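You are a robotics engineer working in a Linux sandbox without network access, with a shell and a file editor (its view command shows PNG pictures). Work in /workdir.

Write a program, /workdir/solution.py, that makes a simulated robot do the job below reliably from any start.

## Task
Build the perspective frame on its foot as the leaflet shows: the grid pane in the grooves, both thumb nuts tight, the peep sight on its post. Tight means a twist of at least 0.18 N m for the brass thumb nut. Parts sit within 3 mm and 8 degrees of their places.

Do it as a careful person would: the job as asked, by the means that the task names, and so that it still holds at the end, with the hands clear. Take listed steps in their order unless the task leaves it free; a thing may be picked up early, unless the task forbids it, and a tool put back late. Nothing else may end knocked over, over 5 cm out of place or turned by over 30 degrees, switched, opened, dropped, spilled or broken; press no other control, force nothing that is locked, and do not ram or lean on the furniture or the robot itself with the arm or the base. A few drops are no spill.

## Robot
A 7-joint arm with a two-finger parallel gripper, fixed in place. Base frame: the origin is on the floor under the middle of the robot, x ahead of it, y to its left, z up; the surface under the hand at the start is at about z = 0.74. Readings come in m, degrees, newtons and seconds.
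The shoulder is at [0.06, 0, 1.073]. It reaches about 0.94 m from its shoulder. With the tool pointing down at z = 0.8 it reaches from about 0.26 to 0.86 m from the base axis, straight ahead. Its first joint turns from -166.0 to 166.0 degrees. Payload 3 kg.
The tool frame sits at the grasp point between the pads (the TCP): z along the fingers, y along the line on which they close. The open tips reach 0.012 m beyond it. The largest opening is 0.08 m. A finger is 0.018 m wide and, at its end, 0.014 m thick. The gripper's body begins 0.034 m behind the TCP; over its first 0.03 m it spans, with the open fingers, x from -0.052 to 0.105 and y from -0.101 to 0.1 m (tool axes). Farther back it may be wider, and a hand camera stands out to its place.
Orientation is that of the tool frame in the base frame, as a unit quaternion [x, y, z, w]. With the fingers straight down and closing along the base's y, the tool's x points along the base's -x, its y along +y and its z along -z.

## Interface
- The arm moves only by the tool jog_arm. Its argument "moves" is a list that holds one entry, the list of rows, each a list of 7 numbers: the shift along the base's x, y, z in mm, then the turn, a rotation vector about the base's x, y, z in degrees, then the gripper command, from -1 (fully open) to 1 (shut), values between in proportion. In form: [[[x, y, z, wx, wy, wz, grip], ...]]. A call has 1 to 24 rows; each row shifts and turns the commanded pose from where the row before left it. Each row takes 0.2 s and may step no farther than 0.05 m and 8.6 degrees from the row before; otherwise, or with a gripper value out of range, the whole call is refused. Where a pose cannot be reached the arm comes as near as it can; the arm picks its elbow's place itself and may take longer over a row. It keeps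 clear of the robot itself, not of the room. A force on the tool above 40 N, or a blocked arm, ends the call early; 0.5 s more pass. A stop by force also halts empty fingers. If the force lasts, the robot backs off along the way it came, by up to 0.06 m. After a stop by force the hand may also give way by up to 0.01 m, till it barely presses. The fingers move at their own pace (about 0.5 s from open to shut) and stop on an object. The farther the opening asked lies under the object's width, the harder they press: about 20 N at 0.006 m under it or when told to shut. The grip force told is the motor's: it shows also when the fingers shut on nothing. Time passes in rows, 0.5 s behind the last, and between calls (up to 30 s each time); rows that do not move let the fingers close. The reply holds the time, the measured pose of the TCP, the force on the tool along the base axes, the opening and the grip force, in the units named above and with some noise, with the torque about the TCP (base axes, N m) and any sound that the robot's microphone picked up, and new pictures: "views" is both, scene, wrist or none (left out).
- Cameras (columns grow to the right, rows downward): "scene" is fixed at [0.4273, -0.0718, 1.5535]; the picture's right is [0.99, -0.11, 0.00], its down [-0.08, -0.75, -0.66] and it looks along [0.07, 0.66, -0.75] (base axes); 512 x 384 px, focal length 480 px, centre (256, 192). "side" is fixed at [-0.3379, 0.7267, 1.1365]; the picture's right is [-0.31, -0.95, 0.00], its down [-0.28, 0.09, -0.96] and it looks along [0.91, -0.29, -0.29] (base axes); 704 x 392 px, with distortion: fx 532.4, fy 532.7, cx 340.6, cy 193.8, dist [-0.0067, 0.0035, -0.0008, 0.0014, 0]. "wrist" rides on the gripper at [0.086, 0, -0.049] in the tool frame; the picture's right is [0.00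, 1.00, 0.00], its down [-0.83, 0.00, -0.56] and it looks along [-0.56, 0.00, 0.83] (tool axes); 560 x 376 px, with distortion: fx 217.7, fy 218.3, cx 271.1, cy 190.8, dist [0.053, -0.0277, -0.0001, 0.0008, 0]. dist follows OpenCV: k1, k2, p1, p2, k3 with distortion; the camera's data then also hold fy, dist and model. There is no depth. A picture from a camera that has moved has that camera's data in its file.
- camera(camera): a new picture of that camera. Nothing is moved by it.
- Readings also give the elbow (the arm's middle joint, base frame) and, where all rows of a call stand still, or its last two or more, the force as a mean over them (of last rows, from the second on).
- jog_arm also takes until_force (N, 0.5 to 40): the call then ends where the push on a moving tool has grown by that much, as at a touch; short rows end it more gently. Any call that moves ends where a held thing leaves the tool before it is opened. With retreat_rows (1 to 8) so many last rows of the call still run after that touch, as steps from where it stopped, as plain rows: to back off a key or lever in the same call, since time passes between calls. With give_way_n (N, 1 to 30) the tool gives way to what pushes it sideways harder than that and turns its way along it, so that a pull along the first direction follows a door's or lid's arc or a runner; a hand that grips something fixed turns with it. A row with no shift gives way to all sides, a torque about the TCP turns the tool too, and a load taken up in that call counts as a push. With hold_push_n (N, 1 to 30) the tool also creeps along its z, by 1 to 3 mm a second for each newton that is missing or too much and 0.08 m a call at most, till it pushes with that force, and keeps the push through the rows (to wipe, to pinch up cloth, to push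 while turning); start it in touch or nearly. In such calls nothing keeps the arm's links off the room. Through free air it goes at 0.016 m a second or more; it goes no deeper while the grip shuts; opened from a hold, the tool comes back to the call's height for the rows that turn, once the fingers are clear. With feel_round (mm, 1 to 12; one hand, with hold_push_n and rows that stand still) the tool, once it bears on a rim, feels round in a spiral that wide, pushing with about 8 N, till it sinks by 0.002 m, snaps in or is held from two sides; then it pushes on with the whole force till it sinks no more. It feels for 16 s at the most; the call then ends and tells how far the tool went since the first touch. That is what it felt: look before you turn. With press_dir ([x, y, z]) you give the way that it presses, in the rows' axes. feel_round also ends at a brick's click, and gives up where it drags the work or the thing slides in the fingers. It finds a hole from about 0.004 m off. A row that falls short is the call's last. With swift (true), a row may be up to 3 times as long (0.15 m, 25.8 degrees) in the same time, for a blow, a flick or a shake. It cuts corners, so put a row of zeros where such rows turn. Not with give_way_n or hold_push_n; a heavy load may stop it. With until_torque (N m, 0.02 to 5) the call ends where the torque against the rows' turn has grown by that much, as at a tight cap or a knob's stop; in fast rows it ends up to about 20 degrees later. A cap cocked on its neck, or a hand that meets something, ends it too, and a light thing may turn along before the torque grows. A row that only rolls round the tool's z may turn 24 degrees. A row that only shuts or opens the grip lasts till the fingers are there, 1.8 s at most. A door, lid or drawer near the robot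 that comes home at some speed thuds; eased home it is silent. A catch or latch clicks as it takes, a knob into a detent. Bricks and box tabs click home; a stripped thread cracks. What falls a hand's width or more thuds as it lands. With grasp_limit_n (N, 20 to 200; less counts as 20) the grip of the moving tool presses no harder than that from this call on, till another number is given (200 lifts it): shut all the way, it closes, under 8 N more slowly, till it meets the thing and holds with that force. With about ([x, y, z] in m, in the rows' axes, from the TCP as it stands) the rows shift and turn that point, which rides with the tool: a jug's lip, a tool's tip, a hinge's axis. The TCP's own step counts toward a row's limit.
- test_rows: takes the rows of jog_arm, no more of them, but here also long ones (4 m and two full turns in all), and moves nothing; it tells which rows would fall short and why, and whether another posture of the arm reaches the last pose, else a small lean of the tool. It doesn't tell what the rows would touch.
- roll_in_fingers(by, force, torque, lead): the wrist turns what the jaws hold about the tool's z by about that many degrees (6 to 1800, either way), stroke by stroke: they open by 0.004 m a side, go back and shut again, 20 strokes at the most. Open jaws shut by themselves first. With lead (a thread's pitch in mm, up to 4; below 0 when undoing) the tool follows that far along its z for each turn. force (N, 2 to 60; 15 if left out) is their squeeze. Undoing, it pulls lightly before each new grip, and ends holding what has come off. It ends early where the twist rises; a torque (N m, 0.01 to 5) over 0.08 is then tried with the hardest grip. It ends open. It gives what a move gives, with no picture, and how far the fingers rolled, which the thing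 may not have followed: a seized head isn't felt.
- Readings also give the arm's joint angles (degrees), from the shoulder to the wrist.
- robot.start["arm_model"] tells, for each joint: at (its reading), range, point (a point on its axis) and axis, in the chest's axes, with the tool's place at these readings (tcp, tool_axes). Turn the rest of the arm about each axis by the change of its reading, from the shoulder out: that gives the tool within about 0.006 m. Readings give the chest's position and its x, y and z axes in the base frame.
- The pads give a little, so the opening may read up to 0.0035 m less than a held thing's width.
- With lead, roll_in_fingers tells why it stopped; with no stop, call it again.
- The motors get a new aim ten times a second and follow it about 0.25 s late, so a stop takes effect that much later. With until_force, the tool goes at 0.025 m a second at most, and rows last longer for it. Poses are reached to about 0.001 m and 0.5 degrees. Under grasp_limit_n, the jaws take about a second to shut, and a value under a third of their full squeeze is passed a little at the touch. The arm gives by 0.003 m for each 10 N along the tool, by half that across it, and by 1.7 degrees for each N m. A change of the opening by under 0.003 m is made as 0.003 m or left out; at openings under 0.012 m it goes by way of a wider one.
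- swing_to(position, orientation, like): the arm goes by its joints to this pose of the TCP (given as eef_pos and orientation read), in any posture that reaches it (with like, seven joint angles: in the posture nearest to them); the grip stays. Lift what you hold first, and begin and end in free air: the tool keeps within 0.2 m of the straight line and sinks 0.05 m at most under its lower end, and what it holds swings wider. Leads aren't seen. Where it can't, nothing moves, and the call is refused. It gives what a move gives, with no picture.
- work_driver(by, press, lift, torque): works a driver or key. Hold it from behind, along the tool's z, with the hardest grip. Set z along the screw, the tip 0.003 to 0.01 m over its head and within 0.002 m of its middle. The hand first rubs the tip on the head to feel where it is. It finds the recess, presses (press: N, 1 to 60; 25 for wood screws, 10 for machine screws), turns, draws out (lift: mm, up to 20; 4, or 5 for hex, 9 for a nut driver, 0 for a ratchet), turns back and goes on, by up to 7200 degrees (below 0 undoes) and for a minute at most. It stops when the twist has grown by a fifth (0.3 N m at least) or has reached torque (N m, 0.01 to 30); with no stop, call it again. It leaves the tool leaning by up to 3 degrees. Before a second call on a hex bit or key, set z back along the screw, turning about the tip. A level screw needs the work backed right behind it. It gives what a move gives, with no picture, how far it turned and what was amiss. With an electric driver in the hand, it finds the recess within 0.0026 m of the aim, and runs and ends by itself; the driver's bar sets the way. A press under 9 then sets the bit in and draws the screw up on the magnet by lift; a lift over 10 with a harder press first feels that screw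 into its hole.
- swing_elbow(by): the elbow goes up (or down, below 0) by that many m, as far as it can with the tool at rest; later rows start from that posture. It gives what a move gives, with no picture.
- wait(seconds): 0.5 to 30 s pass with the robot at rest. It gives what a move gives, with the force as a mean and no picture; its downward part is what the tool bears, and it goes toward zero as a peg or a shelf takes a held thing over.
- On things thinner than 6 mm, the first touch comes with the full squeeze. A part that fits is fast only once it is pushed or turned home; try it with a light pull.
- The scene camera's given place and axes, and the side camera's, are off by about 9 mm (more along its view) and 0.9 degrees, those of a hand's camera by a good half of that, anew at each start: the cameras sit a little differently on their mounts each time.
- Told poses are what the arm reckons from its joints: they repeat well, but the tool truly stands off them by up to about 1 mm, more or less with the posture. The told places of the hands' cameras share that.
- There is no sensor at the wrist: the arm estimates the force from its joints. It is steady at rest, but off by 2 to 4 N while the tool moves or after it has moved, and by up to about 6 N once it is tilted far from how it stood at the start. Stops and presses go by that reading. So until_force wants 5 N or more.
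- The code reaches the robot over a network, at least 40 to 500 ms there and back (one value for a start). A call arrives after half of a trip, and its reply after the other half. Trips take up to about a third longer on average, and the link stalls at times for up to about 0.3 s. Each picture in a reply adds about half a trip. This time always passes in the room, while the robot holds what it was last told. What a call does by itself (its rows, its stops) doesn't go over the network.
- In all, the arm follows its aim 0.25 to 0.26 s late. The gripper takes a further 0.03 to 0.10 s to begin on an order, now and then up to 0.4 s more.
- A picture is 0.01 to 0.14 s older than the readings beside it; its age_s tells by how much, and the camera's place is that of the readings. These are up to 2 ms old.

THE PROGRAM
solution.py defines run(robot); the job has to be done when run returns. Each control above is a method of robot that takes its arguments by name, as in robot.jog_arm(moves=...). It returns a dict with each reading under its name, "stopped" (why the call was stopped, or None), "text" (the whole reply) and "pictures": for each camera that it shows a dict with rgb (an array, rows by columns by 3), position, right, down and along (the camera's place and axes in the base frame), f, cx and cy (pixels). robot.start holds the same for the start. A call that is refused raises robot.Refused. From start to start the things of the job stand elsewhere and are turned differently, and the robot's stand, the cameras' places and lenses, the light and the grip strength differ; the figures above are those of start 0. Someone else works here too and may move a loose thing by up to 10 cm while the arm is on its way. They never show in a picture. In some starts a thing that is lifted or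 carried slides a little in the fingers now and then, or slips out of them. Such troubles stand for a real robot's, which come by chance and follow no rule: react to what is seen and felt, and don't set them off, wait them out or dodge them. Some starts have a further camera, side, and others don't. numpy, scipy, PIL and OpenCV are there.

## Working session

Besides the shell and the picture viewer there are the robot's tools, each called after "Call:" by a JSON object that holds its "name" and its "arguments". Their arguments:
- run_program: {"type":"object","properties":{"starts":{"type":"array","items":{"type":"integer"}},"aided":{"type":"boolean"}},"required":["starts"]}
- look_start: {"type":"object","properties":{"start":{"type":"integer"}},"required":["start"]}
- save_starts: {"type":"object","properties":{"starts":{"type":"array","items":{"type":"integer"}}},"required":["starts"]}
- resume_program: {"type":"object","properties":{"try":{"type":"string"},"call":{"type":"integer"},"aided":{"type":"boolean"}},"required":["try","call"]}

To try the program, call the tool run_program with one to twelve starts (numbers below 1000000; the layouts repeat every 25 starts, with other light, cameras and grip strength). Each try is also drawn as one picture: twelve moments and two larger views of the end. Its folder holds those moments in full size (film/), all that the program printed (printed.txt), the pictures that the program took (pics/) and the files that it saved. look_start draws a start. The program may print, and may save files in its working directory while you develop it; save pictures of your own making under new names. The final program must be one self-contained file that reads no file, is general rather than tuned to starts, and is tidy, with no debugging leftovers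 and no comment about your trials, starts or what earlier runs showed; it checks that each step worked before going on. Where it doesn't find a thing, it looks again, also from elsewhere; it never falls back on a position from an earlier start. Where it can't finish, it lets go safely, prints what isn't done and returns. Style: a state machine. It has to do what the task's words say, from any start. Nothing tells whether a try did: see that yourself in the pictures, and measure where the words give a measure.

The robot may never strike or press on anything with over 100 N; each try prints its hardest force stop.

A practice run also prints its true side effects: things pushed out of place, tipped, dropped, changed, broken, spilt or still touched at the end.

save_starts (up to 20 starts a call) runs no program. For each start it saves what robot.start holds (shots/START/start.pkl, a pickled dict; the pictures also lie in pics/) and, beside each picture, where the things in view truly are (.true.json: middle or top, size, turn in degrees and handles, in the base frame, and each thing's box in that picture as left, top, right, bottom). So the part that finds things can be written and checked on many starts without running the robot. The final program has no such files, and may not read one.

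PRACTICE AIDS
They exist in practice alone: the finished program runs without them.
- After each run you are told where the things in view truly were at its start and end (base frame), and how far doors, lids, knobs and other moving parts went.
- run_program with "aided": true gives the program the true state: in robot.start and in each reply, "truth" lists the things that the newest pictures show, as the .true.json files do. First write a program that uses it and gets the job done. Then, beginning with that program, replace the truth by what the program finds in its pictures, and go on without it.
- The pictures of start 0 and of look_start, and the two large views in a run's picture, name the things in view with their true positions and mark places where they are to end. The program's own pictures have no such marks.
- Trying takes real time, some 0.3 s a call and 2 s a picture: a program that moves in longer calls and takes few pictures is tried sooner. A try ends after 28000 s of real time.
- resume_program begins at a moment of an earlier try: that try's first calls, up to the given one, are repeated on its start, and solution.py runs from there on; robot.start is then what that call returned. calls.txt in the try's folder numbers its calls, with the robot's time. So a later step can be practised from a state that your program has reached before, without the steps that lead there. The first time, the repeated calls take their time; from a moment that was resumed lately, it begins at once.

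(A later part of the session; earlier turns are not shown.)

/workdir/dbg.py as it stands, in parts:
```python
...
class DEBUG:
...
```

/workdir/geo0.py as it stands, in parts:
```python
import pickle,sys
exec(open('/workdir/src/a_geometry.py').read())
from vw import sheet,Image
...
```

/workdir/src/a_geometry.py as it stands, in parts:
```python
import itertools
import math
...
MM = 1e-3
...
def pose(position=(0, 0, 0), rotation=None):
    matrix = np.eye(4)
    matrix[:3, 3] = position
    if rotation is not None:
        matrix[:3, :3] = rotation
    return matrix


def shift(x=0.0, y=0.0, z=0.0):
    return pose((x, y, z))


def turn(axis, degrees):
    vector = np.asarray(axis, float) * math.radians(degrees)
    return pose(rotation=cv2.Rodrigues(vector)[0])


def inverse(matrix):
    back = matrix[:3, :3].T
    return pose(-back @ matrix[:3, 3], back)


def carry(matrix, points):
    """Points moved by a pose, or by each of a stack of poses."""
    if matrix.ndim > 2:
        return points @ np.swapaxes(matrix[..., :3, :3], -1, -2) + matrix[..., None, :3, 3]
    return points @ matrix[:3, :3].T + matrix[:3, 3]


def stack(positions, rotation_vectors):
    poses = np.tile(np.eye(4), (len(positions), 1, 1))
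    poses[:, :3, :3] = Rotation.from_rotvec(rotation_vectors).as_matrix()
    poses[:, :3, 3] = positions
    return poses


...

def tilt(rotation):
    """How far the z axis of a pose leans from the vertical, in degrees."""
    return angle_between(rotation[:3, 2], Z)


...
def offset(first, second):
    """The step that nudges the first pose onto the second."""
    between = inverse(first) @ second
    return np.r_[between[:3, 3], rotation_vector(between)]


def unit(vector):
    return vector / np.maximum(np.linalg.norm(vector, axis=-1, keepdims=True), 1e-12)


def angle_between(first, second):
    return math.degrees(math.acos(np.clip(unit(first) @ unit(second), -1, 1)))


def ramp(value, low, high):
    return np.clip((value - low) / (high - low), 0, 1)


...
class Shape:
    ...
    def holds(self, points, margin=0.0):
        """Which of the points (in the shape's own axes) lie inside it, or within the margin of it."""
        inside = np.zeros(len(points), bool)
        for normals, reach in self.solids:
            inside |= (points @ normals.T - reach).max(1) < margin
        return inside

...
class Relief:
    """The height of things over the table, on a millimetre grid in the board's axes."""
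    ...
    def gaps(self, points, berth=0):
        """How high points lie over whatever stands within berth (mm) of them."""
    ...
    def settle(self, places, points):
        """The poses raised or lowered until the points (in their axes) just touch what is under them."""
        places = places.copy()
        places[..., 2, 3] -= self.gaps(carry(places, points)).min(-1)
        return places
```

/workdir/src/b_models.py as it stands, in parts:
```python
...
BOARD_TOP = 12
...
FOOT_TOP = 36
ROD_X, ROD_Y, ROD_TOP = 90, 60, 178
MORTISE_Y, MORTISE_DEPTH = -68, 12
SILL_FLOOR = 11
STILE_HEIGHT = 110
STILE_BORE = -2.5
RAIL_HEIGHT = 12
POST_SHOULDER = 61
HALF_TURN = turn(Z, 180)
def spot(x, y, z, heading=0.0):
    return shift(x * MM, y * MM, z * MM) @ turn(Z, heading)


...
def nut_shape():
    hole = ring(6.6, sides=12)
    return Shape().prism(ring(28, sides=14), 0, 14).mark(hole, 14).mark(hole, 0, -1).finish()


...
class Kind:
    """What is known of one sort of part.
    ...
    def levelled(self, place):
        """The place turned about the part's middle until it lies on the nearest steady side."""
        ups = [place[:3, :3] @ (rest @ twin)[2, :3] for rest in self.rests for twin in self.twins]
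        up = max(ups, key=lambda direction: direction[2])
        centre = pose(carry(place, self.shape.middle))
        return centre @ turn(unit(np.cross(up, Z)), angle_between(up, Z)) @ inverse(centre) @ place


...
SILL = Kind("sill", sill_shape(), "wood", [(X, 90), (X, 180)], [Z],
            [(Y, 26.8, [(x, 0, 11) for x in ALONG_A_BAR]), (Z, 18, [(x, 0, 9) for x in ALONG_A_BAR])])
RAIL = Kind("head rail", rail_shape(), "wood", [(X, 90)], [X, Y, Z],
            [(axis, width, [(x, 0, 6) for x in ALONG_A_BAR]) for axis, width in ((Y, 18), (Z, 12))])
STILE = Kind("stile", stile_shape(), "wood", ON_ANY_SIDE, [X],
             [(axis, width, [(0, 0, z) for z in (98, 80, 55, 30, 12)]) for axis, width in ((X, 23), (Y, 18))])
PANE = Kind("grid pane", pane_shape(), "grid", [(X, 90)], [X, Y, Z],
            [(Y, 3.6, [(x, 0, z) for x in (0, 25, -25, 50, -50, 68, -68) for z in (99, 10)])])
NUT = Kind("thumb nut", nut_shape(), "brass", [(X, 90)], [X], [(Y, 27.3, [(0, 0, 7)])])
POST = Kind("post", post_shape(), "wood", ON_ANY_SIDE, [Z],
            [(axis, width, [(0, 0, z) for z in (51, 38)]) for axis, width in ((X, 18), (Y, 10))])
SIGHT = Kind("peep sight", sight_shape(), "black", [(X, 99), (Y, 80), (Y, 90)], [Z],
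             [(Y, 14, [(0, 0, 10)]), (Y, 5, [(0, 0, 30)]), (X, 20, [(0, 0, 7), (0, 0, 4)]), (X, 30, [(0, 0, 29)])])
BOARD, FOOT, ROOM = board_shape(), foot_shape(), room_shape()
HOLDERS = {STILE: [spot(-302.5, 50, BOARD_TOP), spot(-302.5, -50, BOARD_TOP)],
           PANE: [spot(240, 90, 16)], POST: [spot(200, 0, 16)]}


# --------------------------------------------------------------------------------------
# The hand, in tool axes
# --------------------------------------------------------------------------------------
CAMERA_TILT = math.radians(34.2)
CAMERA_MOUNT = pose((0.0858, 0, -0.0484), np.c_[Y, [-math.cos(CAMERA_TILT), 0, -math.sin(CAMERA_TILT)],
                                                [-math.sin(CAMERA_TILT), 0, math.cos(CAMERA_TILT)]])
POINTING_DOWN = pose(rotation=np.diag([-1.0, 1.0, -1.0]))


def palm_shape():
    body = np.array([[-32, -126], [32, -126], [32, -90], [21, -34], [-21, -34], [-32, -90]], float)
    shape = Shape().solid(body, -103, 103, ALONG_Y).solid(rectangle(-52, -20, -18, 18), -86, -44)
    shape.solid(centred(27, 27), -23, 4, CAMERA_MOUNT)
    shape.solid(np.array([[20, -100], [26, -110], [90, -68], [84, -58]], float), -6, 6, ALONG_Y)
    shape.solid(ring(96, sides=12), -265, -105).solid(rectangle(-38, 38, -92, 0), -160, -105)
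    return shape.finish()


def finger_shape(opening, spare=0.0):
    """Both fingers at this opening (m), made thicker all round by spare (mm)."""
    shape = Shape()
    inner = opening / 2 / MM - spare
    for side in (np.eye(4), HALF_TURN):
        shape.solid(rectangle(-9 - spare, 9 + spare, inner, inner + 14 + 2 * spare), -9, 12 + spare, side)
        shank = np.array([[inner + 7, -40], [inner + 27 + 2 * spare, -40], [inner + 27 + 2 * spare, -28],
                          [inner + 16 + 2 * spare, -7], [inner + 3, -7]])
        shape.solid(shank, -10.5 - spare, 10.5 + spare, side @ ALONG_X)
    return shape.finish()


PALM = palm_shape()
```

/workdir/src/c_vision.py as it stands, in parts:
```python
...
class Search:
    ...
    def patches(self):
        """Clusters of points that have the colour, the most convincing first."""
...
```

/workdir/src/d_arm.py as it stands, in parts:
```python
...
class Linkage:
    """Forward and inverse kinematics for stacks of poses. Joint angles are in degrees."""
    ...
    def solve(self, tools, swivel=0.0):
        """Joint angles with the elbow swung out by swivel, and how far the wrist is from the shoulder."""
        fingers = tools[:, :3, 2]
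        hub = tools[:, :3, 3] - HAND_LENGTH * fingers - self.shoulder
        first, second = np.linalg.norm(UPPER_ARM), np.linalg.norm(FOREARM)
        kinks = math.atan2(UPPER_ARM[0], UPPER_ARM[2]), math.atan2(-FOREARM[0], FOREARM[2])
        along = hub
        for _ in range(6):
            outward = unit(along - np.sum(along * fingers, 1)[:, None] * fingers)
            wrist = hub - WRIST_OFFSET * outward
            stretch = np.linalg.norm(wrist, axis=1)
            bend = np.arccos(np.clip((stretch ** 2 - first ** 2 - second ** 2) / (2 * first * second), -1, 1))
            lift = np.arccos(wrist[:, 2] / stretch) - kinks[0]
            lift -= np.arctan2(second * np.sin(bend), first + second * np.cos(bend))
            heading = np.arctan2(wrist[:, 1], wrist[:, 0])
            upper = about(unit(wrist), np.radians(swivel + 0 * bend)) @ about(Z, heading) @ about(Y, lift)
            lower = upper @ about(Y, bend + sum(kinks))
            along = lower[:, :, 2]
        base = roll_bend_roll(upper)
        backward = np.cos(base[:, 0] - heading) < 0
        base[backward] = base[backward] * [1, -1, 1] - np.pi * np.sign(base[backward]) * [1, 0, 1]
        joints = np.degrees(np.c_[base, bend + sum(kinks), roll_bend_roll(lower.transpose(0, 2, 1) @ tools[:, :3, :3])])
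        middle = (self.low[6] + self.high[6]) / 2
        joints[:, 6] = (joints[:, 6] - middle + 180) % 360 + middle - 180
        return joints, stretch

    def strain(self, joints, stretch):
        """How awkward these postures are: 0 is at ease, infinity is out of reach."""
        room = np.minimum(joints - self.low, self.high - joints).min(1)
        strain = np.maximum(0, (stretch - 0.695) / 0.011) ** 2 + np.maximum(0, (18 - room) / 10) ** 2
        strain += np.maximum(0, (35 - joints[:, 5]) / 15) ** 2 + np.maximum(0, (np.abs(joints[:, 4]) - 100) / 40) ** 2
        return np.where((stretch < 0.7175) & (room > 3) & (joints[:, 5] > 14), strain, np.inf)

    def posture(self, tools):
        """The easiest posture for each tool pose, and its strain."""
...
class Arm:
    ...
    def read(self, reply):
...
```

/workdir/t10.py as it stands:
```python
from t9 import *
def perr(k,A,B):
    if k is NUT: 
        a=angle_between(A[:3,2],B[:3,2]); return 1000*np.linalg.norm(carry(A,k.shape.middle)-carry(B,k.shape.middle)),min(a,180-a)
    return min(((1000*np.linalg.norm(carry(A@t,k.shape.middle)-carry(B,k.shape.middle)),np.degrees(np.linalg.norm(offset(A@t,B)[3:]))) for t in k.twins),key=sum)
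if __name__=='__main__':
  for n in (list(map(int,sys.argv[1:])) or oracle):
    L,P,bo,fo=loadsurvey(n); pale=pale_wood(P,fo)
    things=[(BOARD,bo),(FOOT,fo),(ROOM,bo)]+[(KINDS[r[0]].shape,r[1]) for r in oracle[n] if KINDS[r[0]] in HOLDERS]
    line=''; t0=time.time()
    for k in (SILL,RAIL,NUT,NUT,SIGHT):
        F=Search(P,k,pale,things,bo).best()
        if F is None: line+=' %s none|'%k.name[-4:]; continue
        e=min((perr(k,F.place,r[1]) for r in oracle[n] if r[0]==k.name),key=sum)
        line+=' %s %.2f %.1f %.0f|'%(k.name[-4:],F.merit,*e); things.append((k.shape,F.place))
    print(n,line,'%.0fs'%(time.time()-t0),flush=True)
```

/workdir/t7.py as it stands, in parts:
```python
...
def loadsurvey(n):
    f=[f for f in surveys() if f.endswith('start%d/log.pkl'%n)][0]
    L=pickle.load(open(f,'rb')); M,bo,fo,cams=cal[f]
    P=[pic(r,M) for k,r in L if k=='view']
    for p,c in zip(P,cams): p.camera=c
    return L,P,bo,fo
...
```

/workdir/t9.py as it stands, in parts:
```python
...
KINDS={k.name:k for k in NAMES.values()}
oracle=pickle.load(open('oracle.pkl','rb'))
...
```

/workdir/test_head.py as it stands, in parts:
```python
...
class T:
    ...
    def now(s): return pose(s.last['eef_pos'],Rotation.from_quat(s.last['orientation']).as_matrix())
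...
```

```bash
cd /workdir && python - <<'E'
s=open('src/d_arm.py').read()
old=s[s.index("        joints[:, 6] = (joints[:, 6] - middle + 180)"):s.index("    def strain(self")]
new='''        joints[:, 6] = (joints[:, 6] - middle + 180) % 360 + middle - 180
        settled = np.abs(np.sum(along * np.cross(outward, fingers), 1)) < 0.02
        return joints, np.where(settled, stretch, np.inf)

'''
s=s.replace(old,new)
open('src/d_arm.py','w').write(s)

s=open('src/b_models.py').read()
old=s[s.index('HOLDERS = {'):s.index('\n\n# ----',s.index('HOLDERS = {'))]
new='''HOLDERS = {STILE: [spot(-302.5, 50, BOARD_TOP), spot(-302.5, -50, BOARD_TOP)],
           PANE: [spot(240, 90, 16)], POST: [spot(200, 0, 16)]}


class Seat:
    """A part's place in the foot's axes.

    The part goes in from depth mm above it, is pressed home with press newtons, and is steered
    by a point up to guide mm above its own bottom.
    """

    def __init__(self, name, kind, place, depth, press, guide=0):
        self.name, self.kind, self.place, self.press = name, kind, place, press
        self.depth, self.guide = depth * MM, guide * MM

    def course(self, height, lean=0.0):
        """The part's pose at this height over the seat, leaning towards the robot by lean degrees."""
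        pivot = shift(*self.place[:2, 3], self.place[2, 3] + height + np.clip(self.depth - height, 0, self.guide))
        return pivot @ turn(X, lean) @ inverse(pivot) @ shift(z=height) @ self.place


def leaflet_steps():
    floor = FOOT_TOP + SILL_FLOOR
    head = floor + STILE_HEIGHT
    crown = head + RAIL_HEIGHT
    socket = FOOT_TOP - MORTISE_DEPTH
    return [Seat("the sill", SILL, spot(0, ROD_Y, FOOT_TOP), ROD_TOP - FOOT_TOP, 6, SILL_FLOOR / 2),
            Seat("the right stile", STILE, spot(ROD_X + STILE_BORE, ROD_Y, floor, 180), ROD_TOP - floor, 6),
            Seat("the left stile", STILE, spot(-ROD_X - STILE_BORE, ROD_Y, floor), ROD_TOP - floor, 6),
            Seat("the grid pane", PANE, spot(0, ROD_Y, floor), STILE_HEIGHT, 6, 100),
            Seat("the head rail", RAIL, spot(0, ROD_Y, head), ROD_TOP - head, 6, RAIL_HEIGHT / 2),
            Seat("the right thumb nut", NUT, spot(ROD_X, ROD_Y, crown), ROD_TOP - crown, 6),
            Seat("the left thumb nut", NUT, spot(-ROD_X, ROD_Y, crown), ROD_TOP - crown, 6),
            Seat("the post", POST, spot(0, MORTISE_Y, socket), MORTISE_DEPTH, 12),
            Seat("the peep sight", SIGHT, spot(0, MORTISE_Y, socket + POST_SHOULDER), 9.5, 12)]
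'''
s=s.replace(old,new)
s=s.replace('''def finger_shape(opening, spare=0.0):''','''@functools.lru_cache(maxsize=None)
def finger_shape(opening, spare=0.0):''')
s=s.replace('''NUT = Kind("thumb nut", nut_shape(), "brass", [(X, 90)], [X], [(Y, 27.3, [(0, 0, 7)])])''',
'''NUT = Kind("thumb nut", nut_shape(), "brass", [(X, 90)], [X],
           [(turn(Z, heading)[:3, 1], 27.3, [(0, 0, 7)]) for heading in range(0, 180, 15)])''')
open('src/b_models.py','w').write(s)
s=open('src/a_geometry.py').read()
s=s.replace('import itertools','import functools\nimport itertools')
s=s.replace('''def inverse(matrix):
    back = matrix[:3, :3].T
    return pose(-back @ matrix[:3, 3], back)
''','''def inverse(matrix):
    return np.linalg.inv(matrix)
''')
s=s.replace('''def tilt(rotation):
    """How far the z axis of a pose leans from the vertical, in degrees."""
    return angle_between(rotation[:3, 2], Z)
''','''def slant(tools):
    """How far the fingers point away from straight down, in degrees."""
    return np.degrees(np.arccos(np.clip(-tools[..., 2, 2], -1, 1)))
''')
open('src/a_geometry.py','w').write(s)
E
cat > src/e_plan.py <<'E'


# --------------------------------------------------------------------------------------
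# Planning: which grasp, where to set a part down for a better one, and which way to go
# --------------------------------------------------------------------------------------
HOVER = 15 * MM
PALM_POINTS = PALM.skin(8 * MM)
HAND_CORNERS = np.vstack([PALM.hull, finger_shape(0.03).hull])
PARKING = [(x, y) for x in (-70, 0, 70) for y in (-25, -62)] + [(x, y) for x in (-200, 200) for y in (-100, -30)]
PARKING += [(x, -230) for x in (-150, 0, 150)]
TOPPLES = {NUT: 30, RAIL: 48, SILL: 45, SIGHT: 7}


@functools.lru_cache(maxsize=None)
def finger_points(opening):
    return finger_shape(opening).skin(2.5 * MM)


class Grasps:
    """Ways to hold a kind of part: tool poses in its axes, jaw widths, and how poor a hold each gives."""

    def __init__(self, kind):
        poses, widths = [], []
        for axis, width, points in kind.grips:
            pointing = Y if abs(axis[2]) > 0.5 else -Z
            for closing, pitch in itertools.product((axis, -axis), np.arange(0, 360, 7.5)):
                axes = np.c_[np.cross(closing, pointing), closing, pointing] @ turn(Y, pitch)[:3, :3]
                for point, back in itertools.product(points, (0, 3, 6, 9)):
                    poses.append(pose((point - back * axes[:, 2]) * MM, axes))
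                    widths.append(width * MM)
        poses, widths = np.array(poses), np.array(widths)
        pad = np.stack(np.meshgrid(np.arange(-8, 9, 2), 0, np.arange(-8, 12, 2)), -1).reshape(-1, 3) * MM
        area = np.min([4 * kind.shape.holds(carry(poses, pad + side * (widths[:, None, None] / 2 - 0.8 * MM) * Y)).sum(1)
                       for side in (1, -1)], 0)
        middle = carry(inverse(poses), kind.shape.middle[None])[:, 0]
        costs = 2 * (1 - area / area.max()) + 100 / np.maximum(area, 1) + np.linalg.norm(middle, axis=1) / 0.05
        self.poses, self.widths, self.costs = (values[area >= 36] for values in (poses, widths, costs))


grasps_of = functools.lru_cache(maxsize=None)(Grasps)


def withdrawal(tool):
    """The way, as near to straight up as may be, by which open fingers leave a part without touching it."""
    return unit(Z - tool[2, 1] * tool[:3, 1])


class Planner:
    """Plans for one part, or for the empty hand, among the other things as they stand now."""

    def __init__(self, linkage, bench, part=None):
        self.linkage, self.bench = linkage, bench
        self.kind = part and part.kind
        self.relief = Relief(bench.board, bench.things(part))

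    def effort(self, tools, lift):
        """How hard it is to bring the tool down to these poses from lift above; infinite if it can't be done."""
        efforts = np.full(len(tools), np.inf)
        able = np.flatnonzero(slant(tools) < 72)
        able = able[self.relief.gaps(carry(tools[able], PALM.hull)).min(1, initial=1) > 4 * MM]
        if len(able):
            raised = tools[able]
            raised[:, 2, 3] += np.broadcast_to(lift, len(tools))[able]
            (low, low_strain), (high, high_strain) = self.linkage.posture(tools[able]), self.linkage.posture(raised)
            smooth = np.abs(low[:, 6] - high[:, 6]) < 100
            efforts[able] = np.where(smooth, low_strain + high_strain + (slant(raised) / 22) ** 2, np.inf)
        return efforts

    def hand_clear(self, tools, opening):
        return (self.relief.gaps(carry(tools, finger_points(opening)), 1).min() > 0.8 * MM
                and self.relief.gaps(carry(tools, PALM_POINTS), 7).min() > 4 * MM)

    def open_to(self, tool, place, width, spares=(18, 12, 7)):
        """The opening with which the hand can come to, or leave, the part at this place; None if there is none."""
        way = np.array([pose(withdrawal(tool) * back * MM) @ tool for back in (0, 8, 18, 30, 45)])
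        skin = None
        for spare in spares:
            opening = round(width + spare * MM, 3)
            if self.hand_clear(way[::2], opening):
                if skin is None:
                    skin = carry(inverse(way) @ place, self.kind.skin).reshape(-1, 3)
                    skin = skin[(skin[:, 2] < 15 * MM) & (np.abs(skin[:, 1]) < 0.11)]
                    if PALM.holds(skin, 2 * MM).any():
                        return None
                if not finger_shape(opening).holds(skin, 1.5 * MM).any():
                    return opening
        return None

    def lift(self, place):
        """How far the part has to rise from this place to be free of its holder."""
        return HOVER - min(0, self.relief.gaps(carry(place, self.kind.skin), 3).min())

    def seatings(self, seat, holds, leans=(0,)):
        """For each hold: the effort of seating the part, by twin and lean, and the tool poses down in the seat."""
        options = list(itertools.product(self.kind.twins, leans))
        efforts, tools = [], []
        for twin, lean in options:
            tools.append(self.bench.foot @ seat.course(0, lean) @ twin @ holds)
            effort = self.effort(tools[-1], seat.depth + HOVER) + 2.5 * lean
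            bottom = carry(inverse(twin @ holds), np.zeros((1, 3)))[:, 0]
            view = np.abs(np.sum(unit(bottom - CAMERA_MOUNT[:3, 3]) * tools[-1][:, 2, :3], 1))
            efforts.append(effort + 4 * ramp(view, 0.93, 0.99) * (self.kind in (STILE, POST)))
            if self.kind is NUT:
                efforts[-1] += self.screwing(tools[-1], seat)
        return options, np.array(efforts), np.array(tools)

    def screwing(self, tools, seat):
        """What it adds that a nut can be turned from these poses: about the tool's axis if that is within reach."""
        upright = self.effort((self.bench.foot @ seat.place @ POINTING_DOWN)[None] @ np.array([np.eye(4), HALF_TURN]), 0.03)
        if upright.min() < 6:
            return np.where(slant(tools) < 4, 0, np.inf)
        axis = self.bench.foot @ seat.place
        return self.effort(axis @ turn(Z, -STROKE) @ inverse(axis) @ tools, 0) + np.where(slant(tools) < 33, 0, np.inf)

    def seating(self, seat, hold, width):
        """The easiest way to seat a part that is held like this: (effort, twin, lean, opening), or None."""
        options, efforts, tools = self.seatings(seat, hold[None], leans_of(seat))
        for index in np.argsort(efforts[:, 0])[:np.isfinite(efforts).sum()]:
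            opening = self.open_to(tools[index, 0], tools[index, 0] @ inverse(hold), width, (10, 7, 15))
            if opening:
                return (efforts[index, 0], *options[index], opening)
        return None

    @functools.lru_cache(maxsize=None)
    def seating_efforts(self, seat):
        """The least effort of seating the part with each of its grasps, not counting close shaves."""
        return self.seatings(seat, grasps_of(self.kind).poses, leans_of(seat))[1].min(0)

    def pickings(self, place, further):
        """Ways to pick the part up at this place, easiest first: (effort, grasp number, tool pose, opening).

        further is what each grasp will cost afterwards.
        """
        grasps = grasps_of(self.kind)
        useful = np.flatnonzero(np.isfinite(further))
        rolls = (0, 4, -4, 8, -8, 13, -13)
        tools = np.vstack([place @ grasps.poses[useful] @ turn(X, roll) for roll in rolls])
        efforts = self.effort(tools, self.lift(place)) + np.ravel([(grasps.costs + further)[useful] + abs(roll) for roll in rolls])
        for index in np.argsort(efforts)[:min(600, np.isfinite(efforts).sum())]:
            number = useful[index % len(useful)]
            opening = self.open_to(tools[index], place, grasps.widths[number])
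            if opening:
                yield efforts[index], number, tools[index], opening

    def direct_picking(self, place, seat):
        """The easiest picking from which the part can go straight to its seat, or None."""
        grasps, efforts = grasps_of(self.kind), self.seating_efforts(seat)
        for picking in self.pickings(place, efforts):
            number = picking[1]
            if self.seating(seat, grasps.poses[number], grasps.widths[number]):
                return picking
            efforts[number] = np.inf
        return None

    @functools.lru_cache(maxsize=None)
    def parking_places(self):
        """Steady poses of the part on free, level patches."""
        places = np.array([self.bench.board @ spot(x, y, 0, heading) @ rest @ pose(-self.kind.shape.middle)
                           for x, y in PARKING for heading in range(0, 360, 30) for rest in self.kind.rests])
        places = self.relief.settle(places, self.kind.skin)
        points = carry(places, self.kind.skin)
        floor = points[..., 2].min(1, keepdims=True)
        level = np.abs(points[..., 2] - self.relief.gaps(points, 10) - floor).max(1) < 1 * MM
        beside_mortise = np.linalg.norm(carry(inverse(self.bench.foot), points)[..., :2] - [0, MORTISE_Y * MM], axis=2).min(1)
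        return places[level & ((beside_mortise > 15 * MM) | (self.kind in (SILL, RAIL)))]

    def parkings(self, hold, width, promise):
        """Ways to set down a part that is held like this, easiest first: (effort, place, tool pose, opening).

        promise is what each parking place will cost afterwards. A part that can topple onto its
        place may be let go leaning, or a little above it.
        """
        places = self.parking_places()[np.isfinite(promise)]
        if not len(places):
            return
        closing = places[:, :3, :3] @ hold[:3, 1]
        axes = unit(closing * [1, 1, 0]) if self.kind in (NUT, SIGHT) else places[:, :3, 0]
        centres = stack(carry(places, self.kind.shape.middle[None])[:, 0], np.zeros((len(places), 3)))
        most = TOPPLES.get(self.kind, 0)
        tips = np.unique(np.linspace(-most, most, 7))
        poses = np.vstack([centres @ stack(0 * axes, axes * math.radians(tip)) @ inverse(centres) @ places for tip in tips])
        tools = self.relief.settle(poses, self.kind.skin) @ hold
        drops = np.maximum(0, 1.5 * MM - self.relief.gaps(carry(tools, finger_shape(round(width + 7 * MM, 3)).hull), 2).min(1))
        tools[:, 2, 3] += drops
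        efforts = self.effort(tools, 30 * MM) + np.ravel([promise[np.isfinite(promise)] + abs(tip) / 10 for tip in tips])
        efforts += np.where(drops <= (12 * MM if most > 20 else 0), drops / (2 * MM), np.inf)
        for index in np.argsort(efforts)[:min(40, np.isfinite(efforts).sum())]:
            opening = self.open_to(tools[index], tools[index] @ inverse(hold), width, (12, 7))
            if opening:
                yield efforts[index], places[index % len(places)], tools[index], opening

    @functools.lru_cache(maxsize=None)
    def promise(self, seat):
        """Roughly what it costs to take the part to its seat from each parking place."""
        grasps, places = grasps_of(self.kind), self.parking_places()
        costs = self.seating_efforts(seat) + grasps.costs
        best = np.argsort(costs)[:np.isfinite(costs).sum()]
        best = best[::1 + len(best) // 150]
        tools = (places[:, None] @ grasps.poses[best]).reshape(-1, 4, 4)
        efforts = self.effort(tools, HOVER)
        efforts[self.relief.gaps(carry(tools, finger_shape(0.04).hull)).min(1) < 1 * MM] = np.inf
        return (efforts.reshape(len(places), -1) + costs[best]).min(1, initial=np.inf)

    def parking(self, seat, hold, width):
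        """The easiest way to set the part down where it can be taken straight to its seat, or None."""
        promise = self.promise(seat)
        for parking in itertools.islice(self.parkings(hold, width, promise), 8):
            if self.direct_picking(parking[1], seat):
                return parking
        return None

    def picking(self, place, seat):
        """The easiest picking that leads to the seat, by way of a parking place if that is much easier."""
        grasps = grasps_of(self.kind)
        best = self.direct_picking(place, seat)
        tried = []
        for effort, number, tool, opening in self.pickings(place, np.zeros(len(grasps.poses))):
            if (best and best[0] < effort + 12) or len(tried) == 24:
                break
            hold = grasps.poses[number]
            if all(np.abs(hold[:3, :3] - other).max() > 0.1 for other in tried):
                tried.append(hold[:3, :3])
                parking = self.parking(seat, hold, grasps.widths[number])
                if parking and (not best or effort + parking[0] + 8 < best[0]):
                    best = effort + parking[0] + 8, number, tool, opening
                    DEBUG.via = parking  # DEBUG
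        return best


STROKE = 100


def leans_of(seat):
    return (0, 1.5, 3, 4.5, 6, 7.5) if seat.guide else (0,)
E
sed -i 's/        inside = np.zeros(len(points), bool)/        inside = np.zeros(points.shape[:-1], bool)/; s/inside |= (points @ normals.T - reach).max(1) < margin/inside |= (points @ normals.T - reach).max(-1) < margin/' src/a_geometry.py
cat > t13.py <<'E'
from t10 import *
class Part:
    def __init__(s,k,p): s.kind,s.place,s.fitted=k,p,False
class Bench:
    def things(s,*wo): return [(BOARD,s.board),(FOOT,s.foot),(ROOM,s.board)]+[(p.kind.shape,p.place) for p in s.parts if p not in wo]
def desc(bo,T):
    T=inverse(bo)@T; return '(%.0f,%.0f,%.0f) z%s cam%.0f'%(*(T[:3,3]*1000),T[:3,2].round(2),np.degrees(np.arctan2(T[1,0],T[0,0])))
if __name__=='__main__':
  for n in (list(map(int,sys.argv[1:])) or oracle):
    L,P,bo,fo=loadsurvey(n); lk=Linkage(L[0][1]); b=Bench(); b.board,b.foot=bo,fo
    b.parts=[Part(KINDS[r[0]],r[1]) for r in oracle[n]]
    for p in b.parts:
        fl=p.kind.levelled(p.place)
        if np.degrees(np.linalg.norm(offset(fl,p.place)[3:]))<8: p.place=fl
    print('==',n)
    for seat in leaflet_steps():
        t0=time.time(); res=[]
        for p in b.parts:
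            if p.kind is seat.kind and not p.fitted:
                pl=Planner(lk,b,p); DEBUG.via=None; r=pl.picking(p.place,seat); res.append((r[0] if r else 999,p,r,DEBUG.via,pl))
        _,p,r,via,pl=min(res,key=lambda x:x[0]); G=grasps_of(p.kind)
        if r is None: print(seat.name,'NONE %.1fs'%(time.time()-t0))
        else:
            s=pl.seating(seat,G.poses[r[1]],G.widths[r[1]])
            print('%-12s %.1f g%s w%.0f op%.0f'%(seat.name[4:16],r[0],(G.poses[r[1]][:3,3]*1000).round(),G.widths[r[1]]*1000,r[3]*1000),desc(bo,r[2]),'roll%.0f'%np.degrees(offset(p.place@G.poses[r[1]],r[2])[3]),('VIA %.1f '%via[0]+desc(bo,via[2])) if via else 'seat %.1f lean %.1f '%(s[0],s[2])+desc(bo,fo@seat.course(0,s[2])@s[1]@G.poses[r[1]]),'%.1fs'%(time.time()-t0),flush=True)
        p.place=fo@seat.place; p.fitted=True
E
OMP_NUM_THREADS=1 python t13.py 100
```

```text
== 100
the sill NONE 77.7s
right stile  1.7 g[  0.   0. 104.] w18 op36 (-303,-50,117) z[-0.  0. -1.] cam1 roll0 seat 0.0 lean 0.0 (87,60,152) z[ 0.  0. -1.] cam-180 0.9s
left stile   4.5 g[  0.  -1. 101.] w23 op41 (-303,49,113) z[-0.    0.38 -0.92] cam-90 roll-0 seat 1.3 lean 0.0 (-88,58,148) z[-0.    0.38 -0.92] cam-90 0.3s
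grid pane    5.4 g[-50.   0.  99.] w4 op22 (190,91,116) z[ 0.13  0.   -0.99] cam180 roll-0 seat 0.1 lean 0.0 (50,60,147) z[-0.13  0.   -0.99] cam0 1.3s
head rail    1.7 g[ 0.  0. 12.] w18 op36 (-235,-0,25) z[-0.  0. -1.] cam-90 roll-0 seat 0.0 lean 0.0 (-0,60,170) z[ 0.  0. -1.] cam-180 0.8s
right thumb  1.5 g[ 0.  0. 13.] w27 op45 (263,-24,26) z[-0.  0. -1.] cam-172 roll0 seat 0.0 lean 0.0 (90,60,183) z[ 0.  0. -1.] cam-15 0.8s
left thumb n 1.6 g[ 0.  0. 13.] w27 op45 (305,-82,26) z[-0.  0. -1.] cam164 roll-0 seat 0.1 lean 0.0 (-90,60,183) z[ 0.  0. -1.] cam-30 0.3s
post         0.4 g[ 0.  0. 41.] w10 op28 (200,-0,57) z[-0.  0. -1.] cam1 roll0 seat 0.0 lean 0.0 (-0,-68,66) z[ 0.  0. -1.] cam0 0.2s
peep sight   31.7 g[ 0.  8. 12.] w20 op38 (93,-198,16) z[ 0.02  0.63 -0.78] cam88 roll-0 seat 19.4 lean 0.0 (-0,-76,97) z[-0.    0.87 -0.5 ] cam-90 1.6s
```

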